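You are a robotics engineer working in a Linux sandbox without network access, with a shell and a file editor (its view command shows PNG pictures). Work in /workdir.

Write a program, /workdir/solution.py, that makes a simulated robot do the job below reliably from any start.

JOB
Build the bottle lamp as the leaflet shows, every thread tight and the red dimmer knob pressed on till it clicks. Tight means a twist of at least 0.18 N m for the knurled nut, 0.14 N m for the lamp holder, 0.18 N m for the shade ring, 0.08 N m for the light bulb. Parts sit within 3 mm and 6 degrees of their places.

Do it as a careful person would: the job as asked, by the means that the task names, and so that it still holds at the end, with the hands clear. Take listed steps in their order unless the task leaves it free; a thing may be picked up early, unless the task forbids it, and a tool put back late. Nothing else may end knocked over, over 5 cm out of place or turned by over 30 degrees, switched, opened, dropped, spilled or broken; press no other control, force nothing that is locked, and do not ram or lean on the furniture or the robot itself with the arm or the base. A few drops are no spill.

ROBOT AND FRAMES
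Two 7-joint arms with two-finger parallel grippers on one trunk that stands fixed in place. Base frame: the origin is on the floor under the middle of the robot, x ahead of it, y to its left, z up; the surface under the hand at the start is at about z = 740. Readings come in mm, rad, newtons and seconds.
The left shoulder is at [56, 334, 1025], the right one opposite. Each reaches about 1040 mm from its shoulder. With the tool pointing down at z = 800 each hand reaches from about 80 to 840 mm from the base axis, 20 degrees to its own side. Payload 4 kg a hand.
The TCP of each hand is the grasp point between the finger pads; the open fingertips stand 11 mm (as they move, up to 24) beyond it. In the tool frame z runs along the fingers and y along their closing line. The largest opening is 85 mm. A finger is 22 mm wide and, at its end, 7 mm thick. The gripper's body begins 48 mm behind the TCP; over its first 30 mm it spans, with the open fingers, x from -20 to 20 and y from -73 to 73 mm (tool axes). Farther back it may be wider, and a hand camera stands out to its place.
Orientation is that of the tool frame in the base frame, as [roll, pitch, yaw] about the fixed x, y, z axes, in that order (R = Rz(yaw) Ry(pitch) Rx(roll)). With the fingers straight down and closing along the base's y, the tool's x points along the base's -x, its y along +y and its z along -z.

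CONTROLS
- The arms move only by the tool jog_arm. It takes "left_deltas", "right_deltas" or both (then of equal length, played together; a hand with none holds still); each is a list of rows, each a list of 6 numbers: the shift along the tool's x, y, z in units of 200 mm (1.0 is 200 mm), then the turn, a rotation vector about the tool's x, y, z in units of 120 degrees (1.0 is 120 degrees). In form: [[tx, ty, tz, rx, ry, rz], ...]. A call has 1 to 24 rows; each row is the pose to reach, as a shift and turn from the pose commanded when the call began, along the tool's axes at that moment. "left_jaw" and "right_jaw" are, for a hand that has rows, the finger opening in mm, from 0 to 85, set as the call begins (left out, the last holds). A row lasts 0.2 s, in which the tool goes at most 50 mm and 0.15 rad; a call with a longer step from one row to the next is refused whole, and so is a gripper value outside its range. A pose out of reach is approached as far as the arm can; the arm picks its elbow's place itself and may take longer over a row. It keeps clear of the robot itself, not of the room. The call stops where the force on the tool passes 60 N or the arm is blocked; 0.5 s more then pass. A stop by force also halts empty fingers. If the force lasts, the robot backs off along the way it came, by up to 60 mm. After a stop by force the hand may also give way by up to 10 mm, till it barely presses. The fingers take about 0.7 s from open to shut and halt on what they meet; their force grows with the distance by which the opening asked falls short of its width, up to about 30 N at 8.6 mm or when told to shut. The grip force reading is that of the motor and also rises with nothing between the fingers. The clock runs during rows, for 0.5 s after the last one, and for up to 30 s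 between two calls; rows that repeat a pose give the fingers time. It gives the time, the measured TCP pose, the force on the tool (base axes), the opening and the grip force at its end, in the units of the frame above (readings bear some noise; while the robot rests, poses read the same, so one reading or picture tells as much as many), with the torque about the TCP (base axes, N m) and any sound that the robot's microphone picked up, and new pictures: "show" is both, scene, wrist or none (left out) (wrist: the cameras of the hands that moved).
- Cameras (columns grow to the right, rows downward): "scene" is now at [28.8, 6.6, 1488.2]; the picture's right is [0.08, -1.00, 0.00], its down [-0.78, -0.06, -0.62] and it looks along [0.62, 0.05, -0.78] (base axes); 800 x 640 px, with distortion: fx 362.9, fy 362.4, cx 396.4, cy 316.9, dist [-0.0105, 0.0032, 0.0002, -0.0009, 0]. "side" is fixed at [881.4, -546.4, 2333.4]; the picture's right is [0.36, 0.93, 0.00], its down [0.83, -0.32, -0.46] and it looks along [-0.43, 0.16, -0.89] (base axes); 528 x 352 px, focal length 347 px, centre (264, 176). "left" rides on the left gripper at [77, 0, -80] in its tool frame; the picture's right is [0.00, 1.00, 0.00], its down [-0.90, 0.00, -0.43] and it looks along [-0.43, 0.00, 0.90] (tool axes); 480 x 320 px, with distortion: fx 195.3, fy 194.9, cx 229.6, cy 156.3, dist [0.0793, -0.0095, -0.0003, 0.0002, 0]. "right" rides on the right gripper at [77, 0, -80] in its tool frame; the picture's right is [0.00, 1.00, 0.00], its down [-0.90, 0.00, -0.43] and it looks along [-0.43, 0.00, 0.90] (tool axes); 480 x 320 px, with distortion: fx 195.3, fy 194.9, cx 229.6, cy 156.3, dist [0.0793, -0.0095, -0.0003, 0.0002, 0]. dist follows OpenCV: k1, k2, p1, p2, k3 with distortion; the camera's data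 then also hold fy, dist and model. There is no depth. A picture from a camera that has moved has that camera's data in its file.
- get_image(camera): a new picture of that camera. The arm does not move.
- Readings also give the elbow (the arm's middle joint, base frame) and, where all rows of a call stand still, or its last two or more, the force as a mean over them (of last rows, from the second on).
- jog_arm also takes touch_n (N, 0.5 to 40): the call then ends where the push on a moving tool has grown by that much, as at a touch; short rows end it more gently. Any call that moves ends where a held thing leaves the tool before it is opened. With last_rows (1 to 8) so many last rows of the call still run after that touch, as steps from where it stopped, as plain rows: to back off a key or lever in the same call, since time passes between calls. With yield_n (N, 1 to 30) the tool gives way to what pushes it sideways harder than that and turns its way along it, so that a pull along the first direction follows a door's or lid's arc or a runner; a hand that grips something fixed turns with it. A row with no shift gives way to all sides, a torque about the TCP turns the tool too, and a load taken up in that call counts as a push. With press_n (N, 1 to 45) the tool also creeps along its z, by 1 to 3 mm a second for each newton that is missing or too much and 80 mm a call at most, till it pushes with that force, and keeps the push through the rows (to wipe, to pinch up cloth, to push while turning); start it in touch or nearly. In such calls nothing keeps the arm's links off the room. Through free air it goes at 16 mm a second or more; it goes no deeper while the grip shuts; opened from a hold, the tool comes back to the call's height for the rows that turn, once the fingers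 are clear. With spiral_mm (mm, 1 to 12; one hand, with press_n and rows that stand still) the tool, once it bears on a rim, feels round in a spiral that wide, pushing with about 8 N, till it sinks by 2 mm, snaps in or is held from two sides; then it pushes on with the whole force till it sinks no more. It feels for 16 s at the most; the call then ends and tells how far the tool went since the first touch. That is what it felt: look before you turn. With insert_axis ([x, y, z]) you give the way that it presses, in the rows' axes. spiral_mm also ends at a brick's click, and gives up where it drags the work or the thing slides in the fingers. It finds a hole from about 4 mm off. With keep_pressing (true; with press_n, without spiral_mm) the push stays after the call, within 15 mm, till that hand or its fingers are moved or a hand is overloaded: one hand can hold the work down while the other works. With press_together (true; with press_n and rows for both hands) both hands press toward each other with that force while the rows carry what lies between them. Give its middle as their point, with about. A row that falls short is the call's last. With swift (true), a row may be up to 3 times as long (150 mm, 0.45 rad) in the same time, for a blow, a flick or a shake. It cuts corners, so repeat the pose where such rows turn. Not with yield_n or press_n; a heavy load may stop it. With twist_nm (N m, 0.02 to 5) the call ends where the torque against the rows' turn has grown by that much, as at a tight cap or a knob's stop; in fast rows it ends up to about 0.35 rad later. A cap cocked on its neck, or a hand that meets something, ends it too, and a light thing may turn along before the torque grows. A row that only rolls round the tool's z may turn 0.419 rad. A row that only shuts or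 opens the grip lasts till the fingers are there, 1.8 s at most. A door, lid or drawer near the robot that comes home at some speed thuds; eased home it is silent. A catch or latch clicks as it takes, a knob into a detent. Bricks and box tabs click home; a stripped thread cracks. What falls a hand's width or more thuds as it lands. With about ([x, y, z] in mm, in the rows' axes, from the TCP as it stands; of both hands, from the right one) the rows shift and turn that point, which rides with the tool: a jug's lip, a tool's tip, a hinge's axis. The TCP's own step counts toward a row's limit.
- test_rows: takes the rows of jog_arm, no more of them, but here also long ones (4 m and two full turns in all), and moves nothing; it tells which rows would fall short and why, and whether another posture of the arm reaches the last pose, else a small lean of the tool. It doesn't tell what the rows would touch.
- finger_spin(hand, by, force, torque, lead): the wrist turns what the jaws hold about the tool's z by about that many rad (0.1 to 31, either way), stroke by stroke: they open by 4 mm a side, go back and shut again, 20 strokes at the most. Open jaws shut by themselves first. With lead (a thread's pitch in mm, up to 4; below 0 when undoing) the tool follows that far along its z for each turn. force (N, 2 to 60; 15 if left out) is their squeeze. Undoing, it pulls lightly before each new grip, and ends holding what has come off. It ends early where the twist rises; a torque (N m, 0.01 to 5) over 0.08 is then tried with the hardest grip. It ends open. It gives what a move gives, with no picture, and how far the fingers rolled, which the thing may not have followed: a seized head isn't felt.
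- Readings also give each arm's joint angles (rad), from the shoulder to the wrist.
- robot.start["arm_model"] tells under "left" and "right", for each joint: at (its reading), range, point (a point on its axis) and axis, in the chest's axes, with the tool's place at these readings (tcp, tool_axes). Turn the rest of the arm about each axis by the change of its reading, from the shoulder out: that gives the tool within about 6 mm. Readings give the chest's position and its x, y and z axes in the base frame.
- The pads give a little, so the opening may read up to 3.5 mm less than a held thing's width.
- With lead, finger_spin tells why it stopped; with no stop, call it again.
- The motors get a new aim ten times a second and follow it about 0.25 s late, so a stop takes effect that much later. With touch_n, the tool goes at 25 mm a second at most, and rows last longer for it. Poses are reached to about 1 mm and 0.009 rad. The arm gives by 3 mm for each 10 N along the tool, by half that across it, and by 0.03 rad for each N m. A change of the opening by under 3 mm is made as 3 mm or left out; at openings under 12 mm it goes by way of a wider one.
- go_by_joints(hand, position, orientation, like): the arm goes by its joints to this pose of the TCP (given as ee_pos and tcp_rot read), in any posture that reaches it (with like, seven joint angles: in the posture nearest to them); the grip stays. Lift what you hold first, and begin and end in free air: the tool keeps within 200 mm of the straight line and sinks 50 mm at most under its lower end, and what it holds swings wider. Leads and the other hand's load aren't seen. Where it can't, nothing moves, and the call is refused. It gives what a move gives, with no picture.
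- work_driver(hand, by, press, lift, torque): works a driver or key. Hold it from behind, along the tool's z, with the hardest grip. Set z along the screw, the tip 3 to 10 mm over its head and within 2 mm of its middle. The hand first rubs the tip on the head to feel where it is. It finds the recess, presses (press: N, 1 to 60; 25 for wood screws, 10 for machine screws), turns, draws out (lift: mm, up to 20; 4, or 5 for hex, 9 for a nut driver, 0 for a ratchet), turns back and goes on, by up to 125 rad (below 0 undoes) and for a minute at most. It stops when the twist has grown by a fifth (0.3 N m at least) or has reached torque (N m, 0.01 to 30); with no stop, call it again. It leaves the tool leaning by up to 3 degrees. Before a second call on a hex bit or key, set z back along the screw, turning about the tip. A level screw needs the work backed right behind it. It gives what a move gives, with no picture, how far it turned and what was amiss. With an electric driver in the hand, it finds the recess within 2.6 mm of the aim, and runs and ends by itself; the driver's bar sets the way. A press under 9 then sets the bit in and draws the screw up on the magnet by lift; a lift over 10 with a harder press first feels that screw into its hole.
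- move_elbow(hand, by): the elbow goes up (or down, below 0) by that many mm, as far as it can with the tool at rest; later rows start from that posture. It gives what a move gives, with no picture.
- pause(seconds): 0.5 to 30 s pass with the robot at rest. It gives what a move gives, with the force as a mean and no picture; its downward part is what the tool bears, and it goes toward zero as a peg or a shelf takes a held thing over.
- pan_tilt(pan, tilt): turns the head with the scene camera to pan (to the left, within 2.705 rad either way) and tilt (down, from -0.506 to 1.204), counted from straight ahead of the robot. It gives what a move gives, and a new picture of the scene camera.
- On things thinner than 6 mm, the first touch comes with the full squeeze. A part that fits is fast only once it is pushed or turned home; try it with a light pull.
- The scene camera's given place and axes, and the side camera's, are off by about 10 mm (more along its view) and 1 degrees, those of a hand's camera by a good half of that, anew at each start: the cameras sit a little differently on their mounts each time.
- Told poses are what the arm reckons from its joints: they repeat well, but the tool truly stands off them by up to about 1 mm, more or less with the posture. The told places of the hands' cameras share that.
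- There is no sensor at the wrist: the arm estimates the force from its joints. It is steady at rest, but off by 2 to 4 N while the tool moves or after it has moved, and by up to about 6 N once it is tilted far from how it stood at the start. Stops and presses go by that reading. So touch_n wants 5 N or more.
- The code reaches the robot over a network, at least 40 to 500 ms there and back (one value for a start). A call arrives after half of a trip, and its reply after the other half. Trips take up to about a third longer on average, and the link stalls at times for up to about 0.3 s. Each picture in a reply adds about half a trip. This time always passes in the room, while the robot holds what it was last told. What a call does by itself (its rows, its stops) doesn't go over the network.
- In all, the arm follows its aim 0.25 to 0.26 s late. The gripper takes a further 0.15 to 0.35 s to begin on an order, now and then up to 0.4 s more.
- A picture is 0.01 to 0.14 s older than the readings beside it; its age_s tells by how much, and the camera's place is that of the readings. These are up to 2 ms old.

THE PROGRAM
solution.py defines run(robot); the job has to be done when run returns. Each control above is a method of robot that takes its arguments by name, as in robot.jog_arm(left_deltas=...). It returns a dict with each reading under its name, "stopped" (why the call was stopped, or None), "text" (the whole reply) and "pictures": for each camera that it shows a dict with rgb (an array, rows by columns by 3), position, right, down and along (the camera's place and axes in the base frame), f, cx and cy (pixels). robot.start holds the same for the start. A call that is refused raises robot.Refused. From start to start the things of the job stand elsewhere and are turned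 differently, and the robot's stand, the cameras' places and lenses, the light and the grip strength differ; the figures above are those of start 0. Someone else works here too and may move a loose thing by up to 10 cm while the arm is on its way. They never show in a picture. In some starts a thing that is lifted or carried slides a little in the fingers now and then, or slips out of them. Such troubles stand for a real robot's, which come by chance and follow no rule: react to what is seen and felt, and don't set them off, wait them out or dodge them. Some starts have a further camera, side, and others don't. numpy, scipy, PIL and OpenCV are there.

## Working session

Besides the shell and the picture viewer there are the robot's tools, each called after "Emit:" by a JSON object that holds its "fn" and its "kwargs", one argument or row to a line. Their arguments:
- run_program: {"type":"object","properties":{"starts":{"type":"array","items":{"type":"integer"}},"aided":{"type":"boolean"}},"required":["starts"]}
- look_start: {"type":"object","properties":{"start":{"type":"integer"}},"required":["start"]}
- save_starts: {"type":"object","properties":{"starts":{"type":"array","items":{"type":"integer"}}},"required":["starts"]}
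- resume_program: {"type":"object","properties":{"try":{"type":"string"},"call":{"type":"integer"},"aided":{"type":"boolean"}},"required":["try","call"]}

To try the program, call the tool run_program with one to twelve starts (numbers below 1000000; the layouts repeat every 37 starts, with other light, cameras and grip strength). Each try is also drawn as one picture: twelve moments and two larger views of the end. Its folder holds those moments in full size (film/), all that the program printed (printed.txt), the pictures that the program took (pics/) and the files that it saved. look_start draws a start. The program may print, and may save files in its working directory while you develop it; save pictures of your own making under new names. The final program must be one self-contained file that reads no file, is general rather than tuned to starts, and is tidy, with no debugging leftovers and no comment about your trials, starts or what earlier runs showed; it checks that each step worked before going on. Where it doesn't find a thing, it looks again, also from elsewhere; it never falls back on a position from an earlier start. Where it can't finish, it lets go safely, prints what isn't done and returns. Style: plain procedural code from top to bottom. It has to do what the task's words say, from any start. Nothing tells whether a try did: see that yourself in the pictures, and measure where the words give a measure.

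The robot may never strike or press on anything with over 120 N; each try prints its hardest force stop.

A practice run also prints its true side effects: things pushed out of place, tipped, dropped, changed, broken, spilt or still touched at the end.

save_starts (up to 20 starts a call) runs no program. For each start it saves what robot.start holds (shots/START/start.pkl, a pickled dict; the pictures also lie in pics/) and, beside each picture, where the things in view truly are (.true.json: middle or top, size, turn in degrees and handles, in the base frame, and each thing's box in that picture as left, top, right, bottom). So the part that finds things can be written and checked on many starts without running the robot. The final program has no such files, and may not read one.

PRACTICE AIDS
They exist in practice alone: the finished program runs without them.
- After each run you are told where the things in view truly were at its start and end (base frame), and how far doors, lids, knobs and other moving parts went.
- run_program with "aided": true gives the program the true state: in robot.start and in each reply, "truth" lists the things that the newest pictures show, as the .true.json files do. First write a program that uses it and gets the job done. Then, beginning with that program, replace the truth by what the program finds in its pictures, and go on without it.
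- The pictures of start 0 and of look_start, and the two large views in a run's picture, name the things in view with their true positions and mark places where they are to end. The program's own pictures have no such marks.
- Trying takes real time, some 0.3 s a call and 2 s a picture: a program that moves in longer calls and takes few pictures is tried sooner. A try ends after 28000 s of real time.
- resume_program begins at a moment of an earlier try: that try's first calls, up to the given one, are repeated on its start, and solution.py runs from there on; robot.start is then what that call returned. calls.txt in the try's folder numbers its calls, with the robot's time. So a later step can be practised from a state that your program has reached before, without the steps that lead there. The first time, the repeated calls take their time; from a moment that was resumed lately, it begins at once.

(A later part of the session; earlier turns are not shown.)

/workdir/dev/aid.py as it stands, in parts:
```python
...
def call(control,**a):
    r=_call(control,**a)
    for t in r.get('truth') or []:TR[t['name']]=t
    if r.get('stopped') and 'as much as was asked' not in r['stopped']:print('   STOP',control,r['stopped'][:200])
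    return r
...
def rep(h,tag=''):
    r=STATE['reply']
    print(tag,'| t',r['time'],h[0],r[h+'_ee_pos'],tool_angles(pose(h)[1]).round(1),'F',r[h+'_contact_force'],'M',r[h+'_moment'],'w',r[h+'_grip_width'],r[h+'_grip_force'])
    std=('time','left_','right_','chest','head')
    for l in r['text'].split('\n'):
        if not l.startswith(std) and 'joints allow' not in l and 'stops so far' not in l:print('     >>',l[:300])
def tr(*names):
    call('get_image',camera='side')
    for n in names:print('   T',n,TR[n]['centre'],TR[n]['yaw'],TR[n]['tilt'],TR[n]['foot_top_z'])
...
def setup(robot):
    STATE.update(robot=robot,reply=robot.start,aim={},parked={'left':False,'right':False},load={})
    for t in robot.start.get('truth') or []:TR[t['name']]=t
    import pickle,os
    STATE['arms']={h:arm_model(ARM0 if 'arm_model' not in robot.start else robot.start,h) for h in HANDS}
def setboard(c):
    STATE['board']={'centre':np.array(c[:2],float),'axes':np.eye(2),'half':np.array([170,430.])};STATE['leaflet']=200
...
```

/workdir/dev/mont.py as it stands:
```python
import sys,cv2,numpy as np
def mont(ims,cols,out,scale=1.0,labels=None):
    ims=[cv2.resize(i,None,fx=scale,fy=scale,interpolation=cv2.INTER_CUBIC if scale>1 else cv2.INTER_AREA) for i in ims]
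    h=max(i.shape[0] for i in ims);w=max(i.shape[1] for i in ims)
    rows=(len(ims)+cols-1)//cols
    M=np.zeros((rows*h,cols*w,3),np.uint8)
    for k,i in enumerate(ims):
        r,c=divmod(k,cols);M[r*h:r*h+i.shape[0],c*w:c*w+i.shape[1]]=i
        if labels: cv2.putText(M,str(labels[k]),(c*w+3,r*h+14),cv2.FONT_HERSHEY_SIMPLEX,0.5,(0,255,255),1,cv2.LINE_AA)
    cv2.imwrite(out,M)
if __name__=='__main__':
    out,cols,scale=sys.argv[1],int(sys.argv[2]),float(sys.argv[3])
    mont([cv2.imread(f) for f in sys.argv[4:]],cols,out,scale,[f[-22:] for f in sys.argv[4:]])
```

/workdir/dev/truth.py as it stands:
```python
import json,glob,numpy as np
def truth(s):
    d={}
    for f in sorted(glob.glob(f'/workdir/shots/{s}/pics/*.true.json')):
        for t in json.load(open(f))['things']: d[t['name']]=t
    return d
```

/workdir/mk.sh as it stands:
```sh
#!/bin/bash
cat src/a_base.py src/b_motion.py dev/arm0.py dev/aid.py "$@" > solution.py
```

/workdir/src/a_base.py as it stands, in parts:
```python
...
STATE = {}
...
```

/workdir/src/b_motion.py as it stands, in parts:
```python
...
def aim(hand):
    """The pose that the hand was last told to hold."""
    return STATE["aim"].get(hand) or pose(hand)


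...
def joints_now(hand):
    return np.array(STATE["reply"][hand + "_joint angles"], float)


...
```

View /workdir/tmp/a.png

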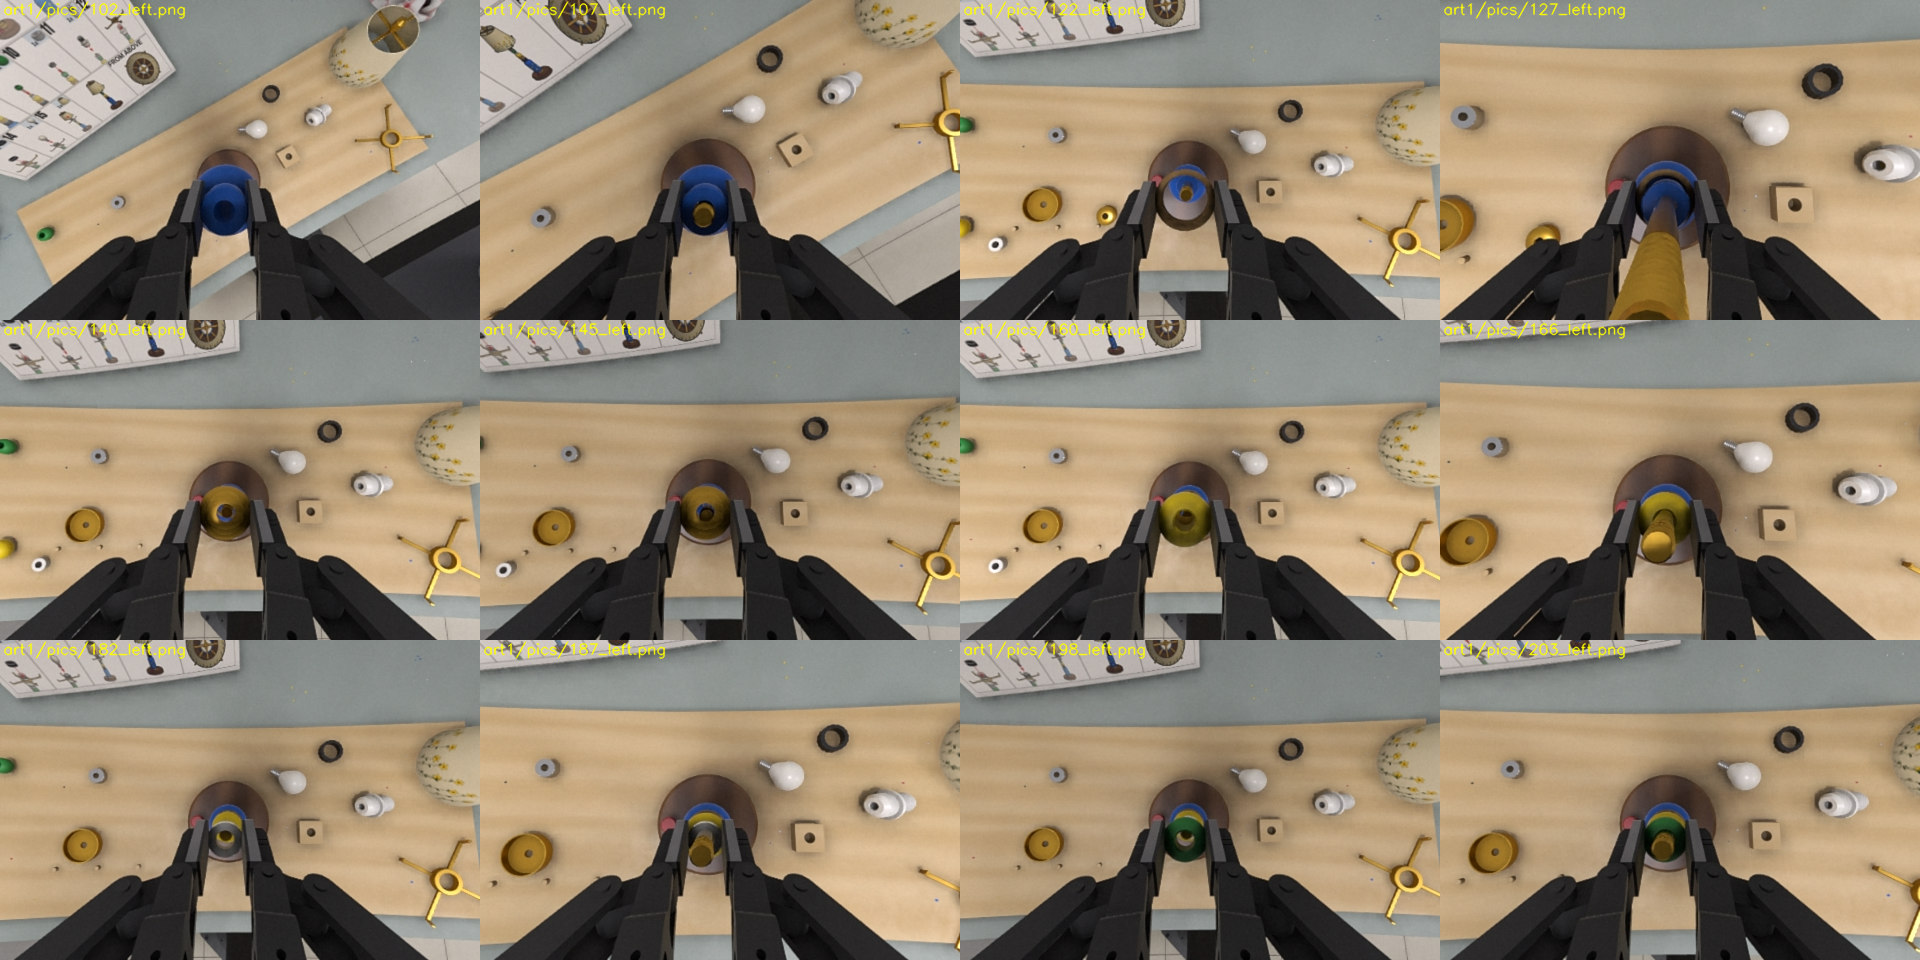

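```bash
cd /workdir && tail -8 runs/014_start1/calls.txt && cat >> dev/aid.py <<'EOF'
def roll(h,by,lead=0.0,jaw=None,step=0.41,**o):
    p,R=aim(h);n=int(np.ceil(abs(by)/step))
    poses=[(p,R)]*(jaw is not None)+[(p+R[:,2]*lead*a/(2*np.pi),R@Rotation.from_rotvec([0,0,a]).as_matrix()) for a in np.arange(1,n+1)/n*by]
    rows=[[0]*6]*(jaw is not None)+[[0,0,lead*a/(2*np.pi)/200,0,0,a/np.radians(120)] for a in np.arange(1,n+1)/n*by]
    if jaw is not None:o[h+'_jaw']=jaw
    o[h+'_deltas']=[[float(v) for v in r] for r in rows]
    r=call('jog_arm',**o);STATE['aim'][h]=None if r['stopped'] or 'press_n' in o else poses[-1]
    return r
EOF
cat > dev/exp4.py <<'EOF'
def run(robot):
    setup(robot);n='knurled nut';tr(n,'lamp foot');setboard([522,72]);STATE['parked']['right']=True
    h='left';print(joints_now(h))
    try:
        q=joints_now(h)[6]
        roll(h,-2.7-q,jaw=36);rep(h,'back');print(joints_now(h))
        for k in range(2):
            roll(h,5.4,lead=1.0,jaw=22,twist_nm=0.1);rep(h,'fwd');print(joints_now(h));tr(n,'lamp foot')
            roll(h,-2.7-joints_now(h)[6],jaw=36);rep(h,'back');print(joints_now(h))
    except robot.Refused as e:print('refused',e)
    for k in range(5):
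        call('finger_spin',hand=h,by=25.0,lead=1.0,torque=0.25);rep(h,'spin');print(joints_now(h));tr(n,'lamp foot')
        if STATE['reply']['stopped']:break
    print(STATE['reply']['text'])
EOF
./mk.sh dev/exp4.py
```

```text
180 307.4 s get_image
181 307.7 s get_image
182 309.6 s jog_arm
183 309.8 s get_image
184 318.9 s finger_spin
185 319.1 s get_image
186 351.0 s finger_spin
187 351.2 s get_image
```

Emit:
{"fn": "resume_program", "kwargs": {
  "try": "014_start1",
  "call": 186,
  "aided": true
}}

```text
start 1: the program ran to its end; ended at 373 s after 10 calls; force stops 0; side effects: none; picture: runs/015_start1/film.png
truly, at the start (base frame, mm): lamp foot middle [462.0, 39.0, 863.0], turned -179.0 degrees; brass foot cup middle [474.0, 327.0, 755.0], turned -74.0 degrees; drilled bottle middle [622.0, 232.0, 809.0], turned -90.0 degrees; twine collar middle [494.0, 421.0, 756.0], turned 6.0 degrees; brass neck cap middle [451.0, 216.0, 755.0], turned -95.0 degrees; yellow wooden bead middle [437.0, 455.0, 760.0], turned -30.0 degrees; white spacer middle [409.0, 394.0, 754.0], turned 62.0 degrees; green wooden bead middle [614.0, 463.0, 758.0], turned 99.0 degrees; shade carrier middle [412.0, -298.0, 755.0], turned 108.0 degrees; lamp shade middle [608.0, -343.0, 807.0], turned 93.0 degrees; knurled nut middle [597.0, 308.0, 754.0], turned 21.0 degrees; lamp holder middle [543.0, -184.0, 768.0], turned -85.0 degrees; shade ring middle [641.0, -122.0, 755.0], turned -62.0 degrees; light bulb middle [587.0, -36.0, 765.0], turned 53.0 degrees; dimmer knob middle [666.0, 19.0, 757.0], turned -167.0 degrees; lamp project board middle [522.0, 72.0, 752.0], turned -90.0 degrees
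truly, at the end (base frame, mm): lamp foot middle [514.0, 66.0, 863.0], turned -178.0 degrees; brass foot cup middle [472.0, 327.0, 755.0], turned -80.0 degrees; drilled bottle middle [514.0, 67.0, 837.0], turned -156.0 degrees; brass neck cap middle [451.0, 218.0, 755.0], turned -85.0 degrees; yellow wooden bead middle [437.0, 455.0, 760.0], turned -30.0 degrees; green wooden bead middle [513.0, 66.0, 916.0], turned 92.0 degrees; shade carrier middle [412.0, -298.0, 755.0], turned 108.0 degrees; lamp shade middle [608.0, -343.0, 807.0], turned 93.0 degrees; knurled nut middle [481.0, -42.0, 754.0], turned -18.0 degrees; lamp holder middle [540.0, -184.0, 768.0], turned -114.0 degrees; shade ring middle [641.0, -122.0, 755.0], turned -62.0 degrees; light bulb middle [589.0, -38.0, 765.0], turned 29.0 degrees; lamp project board middle [522.0, 72.0, 752.0], turned -90.0 degrees; checked tea towel middle [711.0, -511.0, 761.0], its own corners [[839.0, -499.0, 742.0], [718.0, -439.0, 742.0], [657.0, -571.0, 741.0], [698.0, -572.0, 742.0]], 17% lying open; lamp leaflet middle [872.0, 268.0, 873.0], turned -81.0 degrees
41  1.32 -0.86  1.62 -1.56]
fwd | t 344.5 l [510.5, 61.5, 988.5] [146.   -0.4  -0.1] F [3.7, 0.9, 0.9] M [0.22, -0.05, -0.05] w 22.0 0.0
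[-0.05  0.99 -1.49  1.27  1.    1.67  2.51]
   T knurled nut [481.0, -42.0, 754.0] -18.0 0 [749.0, 760.0]
   T lamp foot [502.0, 64.0, 870.0] -177.0 6 [747.0, 993.0]
back | t 350.7 l [509.7, 60.3, 987.1] [84.7 -0.1 -0.1] F [-0.6, 0.0, 0.4] M [0.16, -0.16, -0.1] w 36.0 0.0
[ 1.16  0.84  1.34  1.32 -0.81  1.57 -1.41]
   STOP jog_arm stopped in row 10 (left hand): the torque grew by the amount asked; the commanded pose is now the measured one
fwd | t 356.2 l [509.6, 60.8, 986.0] [-97.1  -0.1  -0.1] F [1.3, 0.3, -1.1] M [0.12, 0.14, 0.07] w 22.0 0.0
     >> stopped in row 10 (left hand): the torque grew by the amount asked; the commanded pose is now the measured one
[ 0.22  0.63 -0.59  1.27  0.34  1.34  0.9 ]
   T knurled nut [481.0, -42.0, 754.0] -18.0 0 [749.0, 760.0]
   T lamp foot [514.0, 66.0, 863.0] -178.0 0 [749.0, 978.0]
back | t 361.0 l [509.5, 60.9, 986.2] [109.2   0.2   0.2] F [0.4, 0.8, -0.4] M [-0.12, 0.05, -0.06] w 36.0 0.1
[ 1.15  0.81  1.28  1.32 -0.77  1.55 -1.86]
   STOP finger_spin the twist at the wrist rose to the torque asked for
spin | t 372.8 l [514.5, 62.8, 987.1] [101.1   0.3  -0. ] F [0.3, 1.3, -0.2] M [-0.04, 0.05, -0.01] w 16.0 0.0
     >> fingers rolled: 0.035
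     >> strokes: 2
     >> stopped: the twist at the wrist rose to the torque asked for
[ 1.12  0.8   1.23  1.3  -0.73  1.53 -1.74]
   T knurled nut [481.0, -42.0, 754.0] -18.0 0 [749.0, 760.0]
   T lamp foot [514.0, 66.0, 863.0] -178.0 0 [749.0, 978.0]
time: 372.8
left_ee_pos: [514.5, 62.8, 987.1]
left_tcp_rot: [-3.142, -0.005, 1.764]
left_contact_force: [0.3, 1.3, -0.2]
left_mean force: [0.3, 1.39, -0.21]
left_moment: [-0.04, 0.05, -0.01]
left_grip_width: 16.0
left_grip_force: 0.0
left_joint angles: [1.124, 0.796, 1.232, 1.304, -0.735, 1.527, -1.742]
left_elbow: [200.9, 60.0, 1314.8]
right_ee_pos: [370.5, -500.2, 1030.3]
right_tcp_rot: [-3.141, 0.005, -0.004]
right_contact_force: [0.0, 0.1, 0.2]
right_mean force: [-0.07, 0.01, 0.22]
right_moment: [-0.03, -0.01, -0.12]
right_grip_width: 32.8
right_grip_force: 0.0
right_joint angles: [-0.253, 0.134, 0.288, 1.77, -0.037, 1.246, 0.546]
right_elbow: [115.0, -350.0, 1441.0]
chest position: [0.1, 0.1, 1024.7]
chest axes: [[1.0, 0.0, 0.0], [0.0, 1.0, 0.0], [0.0, 0.0, 1.0]]
head pan, tilt: [0.065, 1.035]
fingers rolled: 0.035
strokes: 2
stopped: the twist at the wrist rose to the torque asked for
```

```bash
cd /workdir && cut -c1-330 runs/015_start1/printed.txt | grep -v 'as much as was asked' | head -70
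```

```text
   T knurled nut [481.0, -42.0, 754.0] -18.0 0 [749.0, 760.0]
   T lamp foot [508.0, 72.0, 867.0] -178.0 3 [747.0, 986.0]
[ 0.02  0.79 -1.09  1.27  0.69  1.46  2.49]
back | t 338.7 l [505.9, 58.1, 988.6] [95.2 -0.2  0.4] F [-3.8, -0.3, 0.1] M [-0.07, 0.04, -0.04] w 36.4 0.2
[ 1.18  0.87  1.41  1.32 -0.86  1.62 -1.56]
fwd | t 344.5 l [510.5, 61.5, 988.5] [146.   -0.4  -0.1] F [3.7, 0.9, 0.9] M [0.22, -0.05, -0.05] w 22.0 0.0
[-0.05  0.99 -1.49  1.27  1.    1.67  2.51]
   T knurled nut [481.0, -42.0, 754.0] -18.0 0 [749.0, 760.0]
   T lamp foot [502.0, 64.0, 870.0] -177.0 6 [747.0, 993.0]
back | t 350.7 l [509.7, 60.3, 987.1] [84.7 -0.1 -0.1] F [-0.6, 0.0, 0.4] M [0.16, -0.16, -0.1] w 36.0 0.0
[ 1.16  0.84  1.34  1.32 -0.81  1.57 -1.41]
   STOP jog_arm stopped in row 10 (left hand): the torque grew by the amount asked; the commanded pose is now the measured one
fwd | t 356.2 l [509.6, 60.8, 986.0] [-97.1  -0.1  -0.1] F [1.3, 0.3, -1.1] M [0.12, 0.14, 0.07] w 22.0 0.0
     >> stopped in row 10 (left hand): the torque grew by the amount asked; the commanded pose is now the measured one
[ 0.22  0.63 -0.59  1.27  0.34  1.34  0.9 ]
   T knurled nut [481.0, -42.0, 754.0] -18.0 0 [749.0, 760.0]
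   T lamp foot [514.0, 66.0, 863.0] -178.0 0 [749.0, 978.0]
back | t 361.0 l [509.5, 60.9, 986.2] [109.2   0.2   0.2] F [0.4, 0.8, -0.4] M [-0.12, 0.05, -0.06] w 36.0 0.1
[ 1.15  0.81  1.28  1.32 -0.77  1.55 -1.86]
   STOP finger_spin the twist at the wrist rose to the torque asked for
spin | t 372.8 l [514.5, 62.8, 987.1] [101.1   0.3  -0. ] F [0.3, 1.3, -0.2] M [-0.04, 0.05, -0.01] w 16.0 0.0
     >> fingers rolled: 0.035
     >> strokes: 2
     >> stopped: the twist at the wrist rose to the torque asked for
[ 1.12  0.8   1.23  1.3  -0.73  1.53 -1.74]
   T knurled nut [481.0, -42.0, 754.0] -18.0 0 [749.0, 760.0]
   T lamp foot [514.0, 66.0, 863.0] -178.0 0 [749.0, 978.0]
time: 372.8
left_ee_pos: [514.5, 62.8, 987.1]
left_tcp_rot: [-3.142, -0.005, 1.764]
left_contact_force: [0.3, 1.3, -0.2]
left_mean force: [0.3, 1.39, -0.21]
left_moment: [-0.04, 0.05, -0.01]
left_grip_width: 16.0
left_grip_force: 0.0
left_joint angles: [1.124, 0.796, 1.232, 1.304, -0.735, 1.527, -1.742]
left_elbow: [200.9, 60.0, 1314.8]
right_ee_pos: [370.5, -500.2, 1030.3]
right_tcp_rot: [-3.141, 0.005, -0.004]
right_contact_force: [0.0, 0.1, 0.2]
right_mean force: [-0.07, 0.01, 0.22]
right_moment: [-0.03, -0.01, -0.12]
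right_grip_width: 32.8
right_grip_force: 0.0
right_joint angles: [-0.253, 0.134, 0.288, 1.77, -0.037, 1.246, 0.546]
right_elbow: [115.0, -350.0, 1441.0]
chest position: [0.1, 0.1, 1024.7]
chest axes: [[1.0, 0.0, 0.0], [0.0, 1.0, 0.0], [0.0, 0.0, 1.0]]
head pan, tilt: [0.065, 1.035]
fingers rolled: 0.035
strokes: 2
stopped: the twist at the wrist rose to the torque asked for
```

```bash
cd /workdir && for r in runs/00*; do echo $r $(ls $r/pics | grep -c png) $(ls $r/pics | grep png | tr '\n' ' '); done; python - <<'EOF'
import sys;sys.path.insert(0,'dev')
from truth import truth
for s in range(37):
    t=truth(s)
    print(s,[round(v) for v in t['lamp foot']['centre'][:2]],t['lamp foot']['foot_top_z'],'H',t['lamp holder']['centre'],t['lamp holder']['tilt'],t['lamp holder']['foot_top_z'],'B',t['light bulb']['centre'],t['light bulb']['tilt'],'R',t['shade ring']['tilt'])
print(truth(1)['lamp holder'])
EOF
```

```text
runs/003_start0 17 000_left.png 000_right.png 000_scene.png 000_side.png 002_left.png 004_left.png 005_left.png 006_left.png 007_left.png 009_left.png 010_left.png 011_left.png 012_left.png 014_left.png 015_left.png 016_left.png 018_left.png
runs/004_start30 22 000_left.png 000_right.png 000_scene.png 000_side.png 003_left.png 005_left.png 006_left.png 007_left.png 009_left.png 010_left.png 011_left.png 012_left.png 013_left.png 014_left.png 016_left.png 017_left.png 018_left.png 019_left.png 020_left.png 022_left.png 023_left.png 024_left.png
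runs/005_start0 4 000_left.png 000_right.png 000_scene.png 000_side.png
runs/006_start0 44 000_left.png 000_right.png 000_scene.png 000_side.png 008_left.png 010_left.png 016_right.png 018_right.png 020_right.png 030_left.png 033_left.png 038_right.png 040_right.png 042_right.png 053_left.png 056_left.png 061_right.png 063_right.png 066_right.png 076_left.png 079_left.png 084_right.png 086_right.png 088_right.png 098_left.png 100_left.png 105_right.png 107_right.png 109_right.png 119_left.png 121_left.png 126_right.png 128_right.png 130_right.png 140_left.png 142_left.png 147_right.png 149_right.png 151_right.png 160_left.png 162_left.png 167_right.png 169_right.png 171_right.png
runs/007_start0 47 000_left.png 000_right.png 000_scene.png 000_side.png 006_left.png 007_left.png 010_left.png 017_right.png 019_right.png 022_right.png 027_left.png 029_left.png 031_left.png 035_left.png 047_right.png 048_right.png 051_right.png 056_left.png 058_left.png 060_left.png 070_right.png 071_scene.png 072_right.png 074_right.png 079_left.png 081_left.png 083_left.png 086_left.png 088_left.png 098_right.png 099_right.png 101_right.png 106_left.png 108_left.png 110_left.png 120_right.png 121_right.png 123_right.png 128_left.png 130_left.png 132_left.png 142_right.png 143_right.png 145_right.png 150_left.png 152_left.png 154_left.png
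runs/008_start0 30 000_left.png 000_right.png 000_scene.png 000_side.png 011_right.png 017_left.png 019_left.png 022_left.png 035_right.png 039_right.png 045_left.png 047_left.png 050_left.png 054_left.png 056_left.png 058_left.png 072_right.png 079_left.png 081_left.png 083_left.png 097_right.png 103_left.png 105_left.png 107_left.png 112_left.png 114_left.png 116_left.png 128_left.png 131_left.png 140_right.png
runs/009_start1 4 000_left.png 000_right.png 000_scene.png 000_side.png
0 [562, 79] [749.0, 978.0] H [480.0, -54.0, 768.0] 104 [742.0, 795.0] B [588.0, -66.0, 783.0] 0 R 0
1 [462, 39] [749.0, 978.0] H [543.0, -184.0, 768.0] 104 [742.0, 795.0] B [587.0, -36.0, 765.0] 71 R 0
2 [563, 53] [749.0, 978.0] H [530.0, -134.0, 768.0] 104 [742.0, 795.0] B [390.0, -70.0, 765.0] 71 R 26
3 [519, 106] [749.0, 978.0] H [362.0, -114.0, 768.0] 104 [738.0, 799.0] B [398.0, -32.0, 765.0] 72 R 27
4 [630, -23] [749.0, 978.0] H [440.0, -106.0, 768.0] 104 [742.0, 795.0] B [683.0, -218.0, 765.0] 71 R 23
5 [640, -55] [749.0, 978.0] H [440.0, -217.0, 768.0] 104 [742.0, 795.0] B [484.0, -94.0, 765.0] 71 R 0
6 [557, 86] [749.0, 978.0] H [479.0, -126.0, 768.0] 104 [737.0, 800.0] B [714.0, 0.0, 765.0] 72 R 19
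7 [497, 75] [749.0, 978.0] H [443.0, -87.0, 768.0] 104 [742.0, 795.0] B [542.0, -76.0, 783.0] 0 R 26
8 [562, -13] [749.0, 978.0] H [409.0, -110.0, 768.0] 104 [742.0, 795.0] B [676.0, -38.0, 765.0] 71 R 0
9 [569, 125] [749.0, 978.0] H [392.0, -42.0, 761.0] 82 [732.0, 791.0] B [707.0, 154.0, 765.0] 72 R 0
10 [442, -28] [749.0, 978.0] H [314.0, -93.0, 768.0] 104 [742.0, 795.0] B [451.0, -168.0, 765.0] 71 R 23
11 [571, -33] [749.0, 978.0] H [697.0, -237.0, 768.0] 104 [742.0, 795.0] B [555.0, -220.0, 765.0] 71 R 0
12 [605, 83] [749.0, 978.0] H [434.0, -129.0, 768.0] 104 [742.0, 795.0] B [492.0, -78.0, 783.0] 0 R 0
13 [537, 49] [749.0, 978.0] H [369.0, -61.0, 768.0] 104 [737.0, 800.0] B [481.0, -195.0, 765.0] 71 R 0
14 [557, 8] [749.0, 978.0] H [411.0, -33.0, 768.0] 104 [742.0, 795.0] B [577.0, -121.0, 771.0] 93 R 0
15 [599, 136] [749.0, 978.0] H [494.0, -94.0, 768.0] 104 [733.0, 804.0] B [797.0, -64.0, 763.0] 99 R 0
16 [548, -30] [749.0, 978.0] H [347.0, 14.0, 761.0] 82 [732.0, 790.0] B [677.0, -49.0, 765.0] 72 R 0
17 [458, -33] [749.0, 978.0] H [411.0, -168.0, 775.0] 0 [749.0, 801.0] B [687.0, -58.0, 763.0] 58 R 0
18 [486, 49] [749.0, 978.0] H [365.0, 15.0, 768.0] 104 [733.0, 804.0] B [385.0, -140.0, 765.0] 72 R 0
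19 [538, 72] [749.0, 978.0] H [391.0, -58.0, 761.0] 82 [732.0, 790.0] B [509.0, -99.0, 771.0] 93 R 25
20 [468, 50] [749.0, 978.0] H [313.0, -43.0, 767.0] 109 [739.0, 796.0] B [496.0, -138.0, 765.0] 72 R 0
21 [633, -42] [749.0, 978.0] H [682.0, -270.0, 768.0] 104 [741.0, 796.0] B [682.0, -169.0, 765.0] 72 R 0
22 [504, 55] [749.0, 978.0] H [576.0, -160.0, 768.0] 104 [742.0, 795.0] B [653.0, 120.0, 765.0] 71 R 0
23 [592, 122] [749.0, 978.0] H [461.0, 3.0, 768.0] 104 [742.0, 795.0] B [723.0, 123.0, 765.0] 71 R 0
24 [467, 47] [749.0, 978.0] H [264.0, 95.0, 768.0] 104 [735.0, 801.0] B [578.0, -97.0, 763.0] 59 R 0
25 [610, 105] [749.0, 978.0] H [805.0, 57.0, 759.0] 104 [724.0, 794.0] B [640.0, -23.0, 765.0] 72 R 0
26 [558, 92] [749.0, 978.0] H [739.0, -68.0, 768.0] 104 [735.0, 802.0] B [647.0, -3.0, 765.0] 72 R 19
27 [474, 92] [749.0, 978.0] H [312.0, -80.0, 768.0] 104 [737.0, 800.0] B [438.0, -127.0, 765.0] 72 R 0
28 [598, -58] [749.0, 978.0] H [340.0, -248.0, 765.0] 122 [733.0, 796.0] B [689.0, -248.0, 763.0] 59 R 0
29 [492, -28] [749.0, 978.0] H [565.0, -210.0, 768.0] 104 [735.0, 802.0] B [405.0, -132.0, 765.0] 72 R 23
30 [357, 33] [749.0, 978.0] H [236.0, -148.0, 763.0] 118 [728.0, 799.0] B [519.0, -54.0, 765.0] 72 R 0
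31 [667, 25] [749.0, 978.0] H [436.0, -148.0, 768.0] 104 [742.0, 795.0] B [633.0, -157.0, 765.0] 71 R 0
32 [536, 71] [749.0, 978.0] H [398.0, -103.0, 768.0] 104 [736.0, 801.0] B [652.0, -66.0, 765.0] 72 R 0
33 [675, 85] [749.0, 978.0] H [410.0, -167.0, 768.0] 104 [742.0, 795.0] B [495.0, -27.0, 765.0] 71 R 24
34 [687, 39] [749.0, 978.0] H [448.0, -160.0, 768.0] 104 [742.0, 795.0] B [672.0, -140.0, 765.0] 71 R 25
35 [542, 72] [749.0, 978.0] H [397.0, -132.0, 768.0] 104 [742.0, 795.0] B [536.0, -97.0, 765.0] 71 R 0
36 [539, 157] [749.0, 978.0] H [581.0, -148.0, 768.0] 104 [737.0, 800.0] B [793.0, 18.0, 765.0] 72 R 0
{'name': 'lamp holder', 'centre': [543.0, -184.0, 768.0], 'size': [42.0, 42.0, 52.0], 'yaw': -85.0, 'tilt': 104, 'foot_top_z': [742.0, 795.0], 'box': [423, 157, 432, 166]}
```

```bash
cd /workdir && python - <<'EOF'
import cv2,sys
sys.path.insert(0,'dev')
from mont import mont
ims=[cv2.imread(f'shots/{s}/pics/000_scene.png')[150:450,100:700] for s in range(2,14)]
mont(ims,3,'tmp/a.png',1.0,list(range(2,14)))
EOF
```

```text
(no output)
```

View /workdir/tmp/a.png

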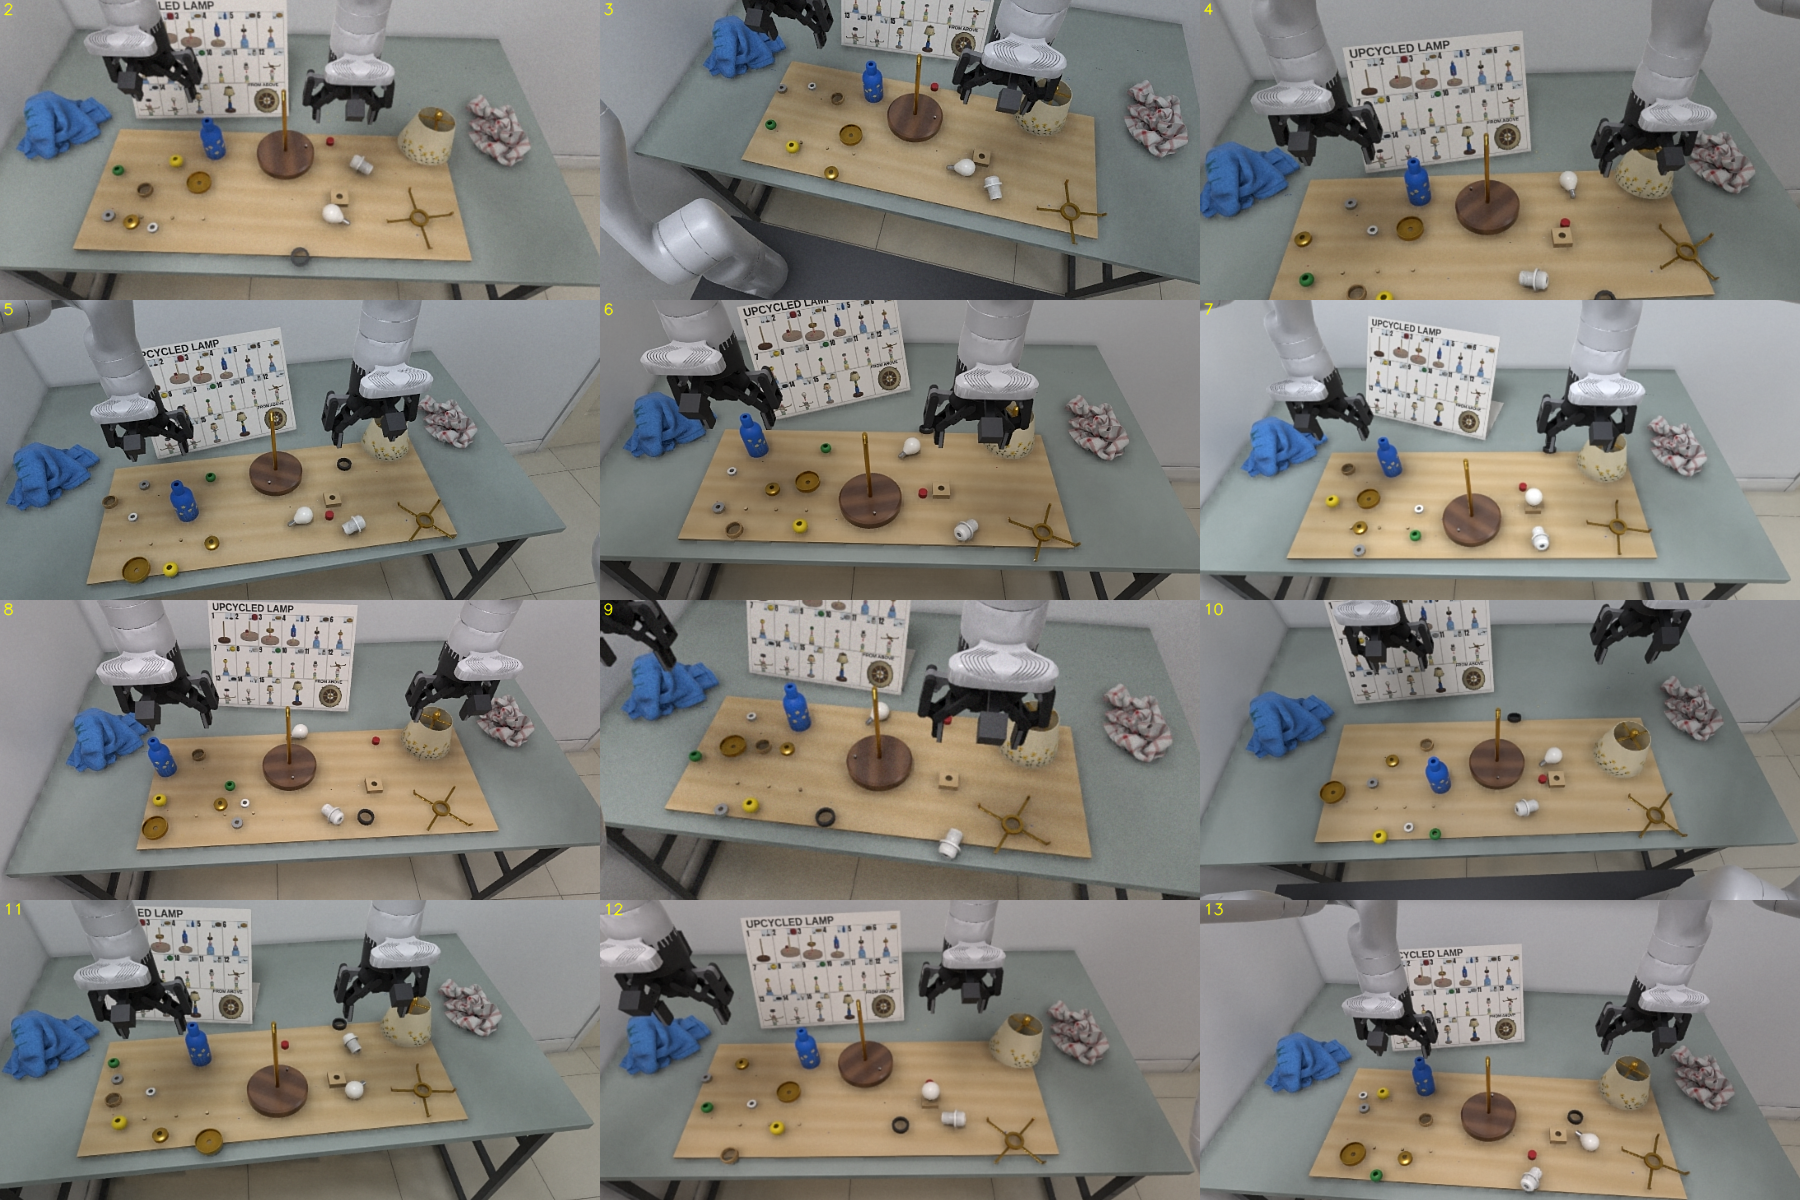

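```bash
cd /workdir && python dev/mont.py tmp/a.png 5 0.8 $(ls runs/006_start0/pics/*right.png | tail -24) $(ls runs/008_start0/pics/*right.png | tail -6)
```

```text
(no output)
```

View /workdir/tmp/a.png

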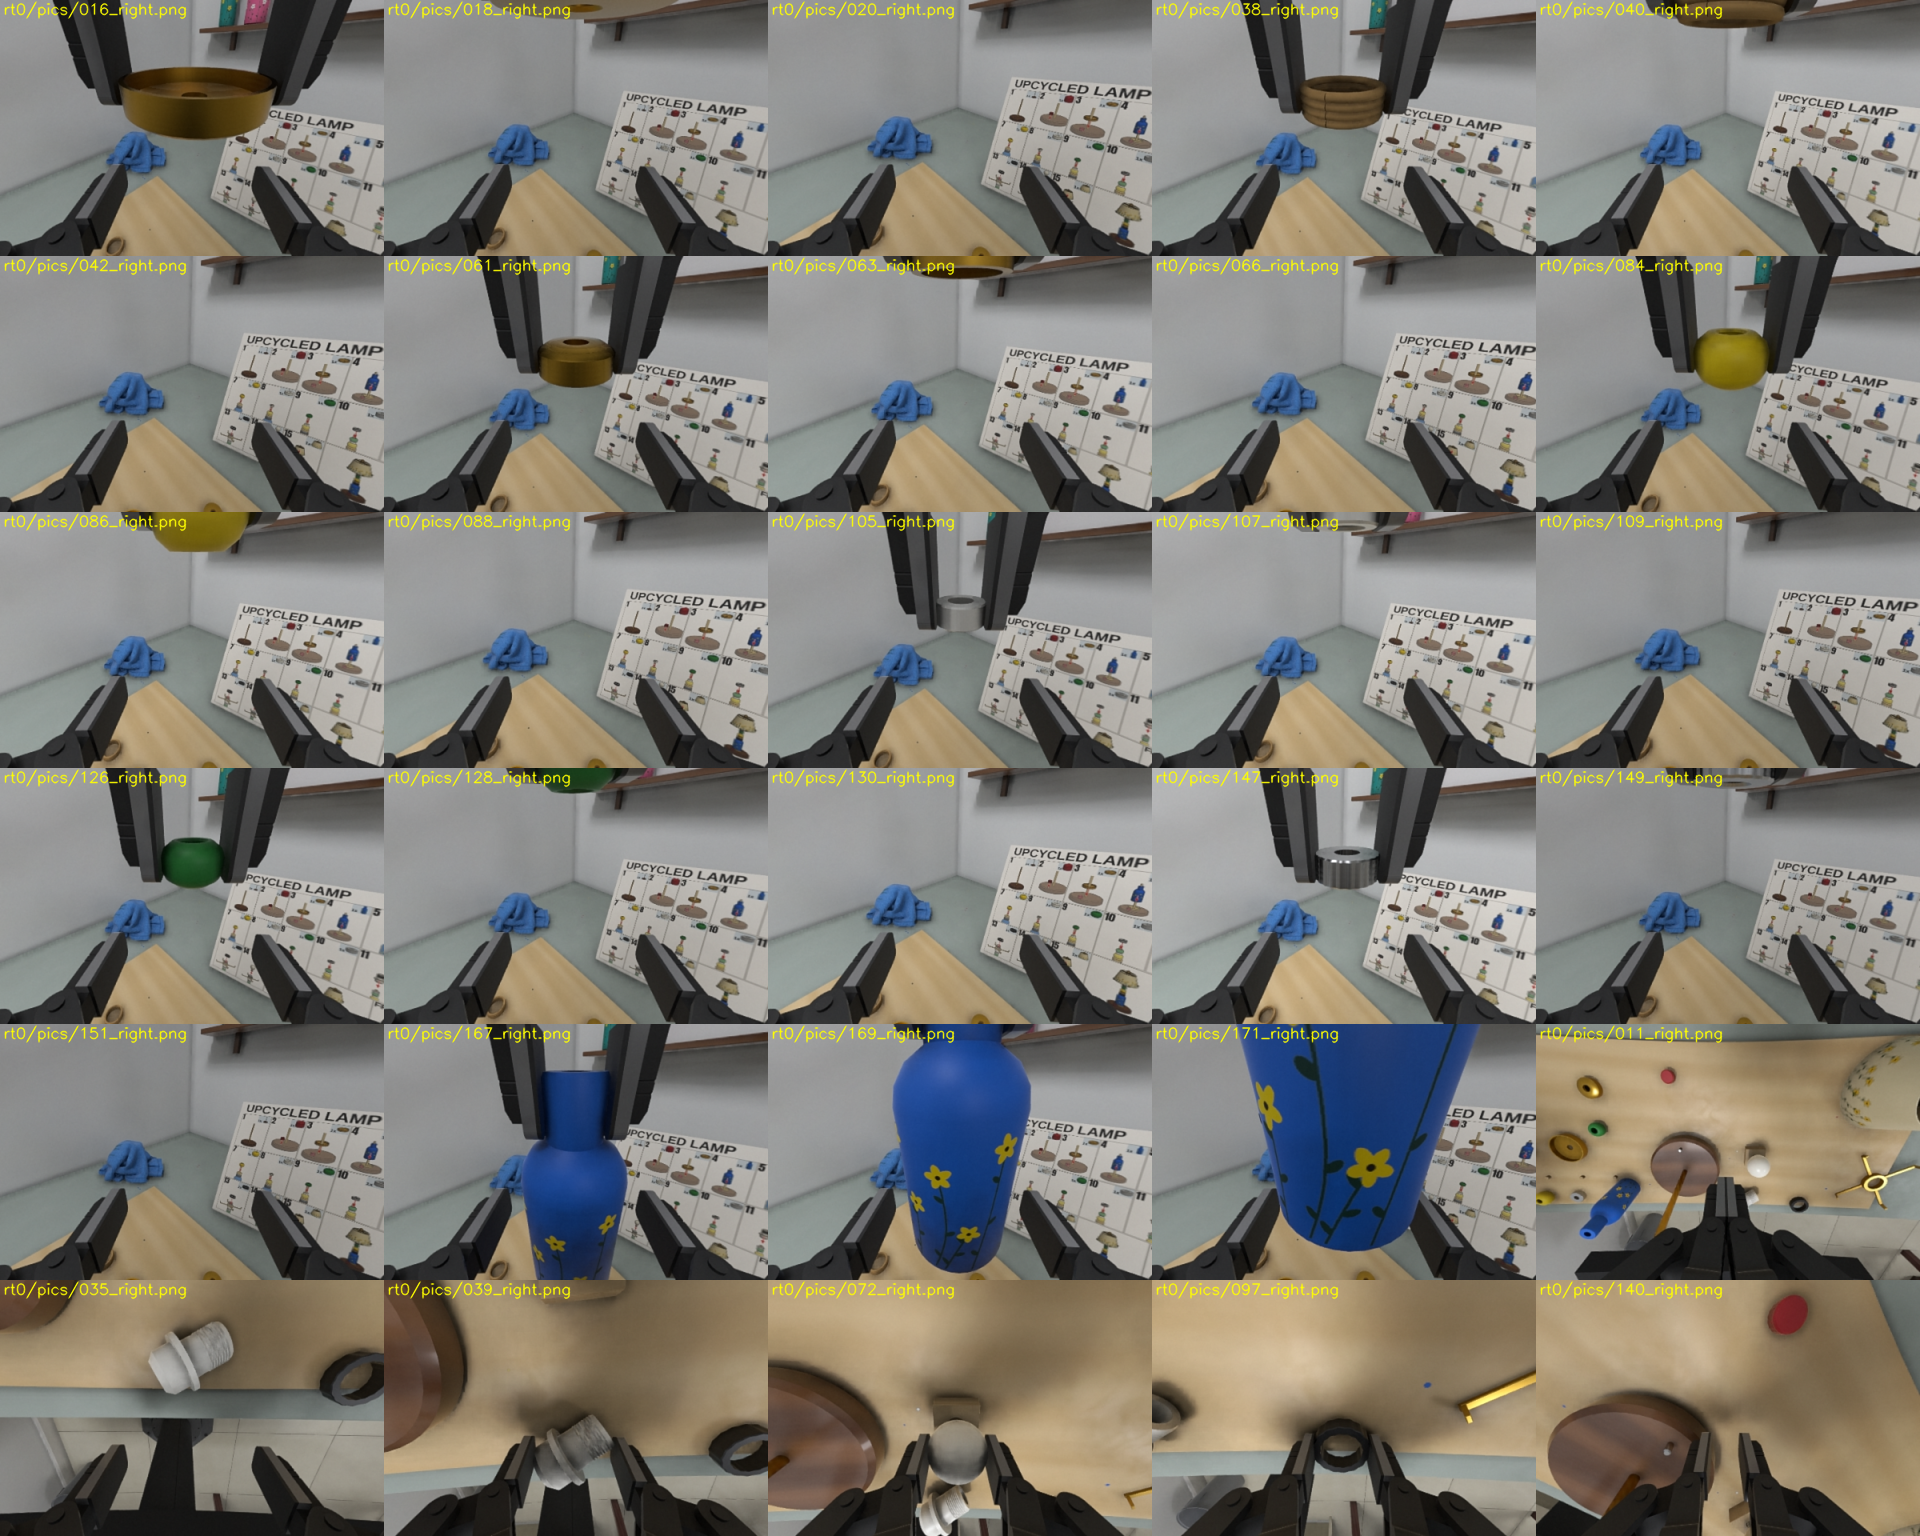

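```bash
cd /workdir && python dev/mont.py tmp/a.png 4 1 $(ls runs/008_start0/pics/*left.png | tail -20); python - <<'EOF'
import cv2
a=cv2.imread('runs/008_start0/pics/035_right.png')[30:160,170:310]
cv2.imwrite('tmp/b.png',cv2.resize(a,None,fx=6,fy=6,interpolation=cv2.INTER_CUBIC))
EOF
```

```text
(no output)
```

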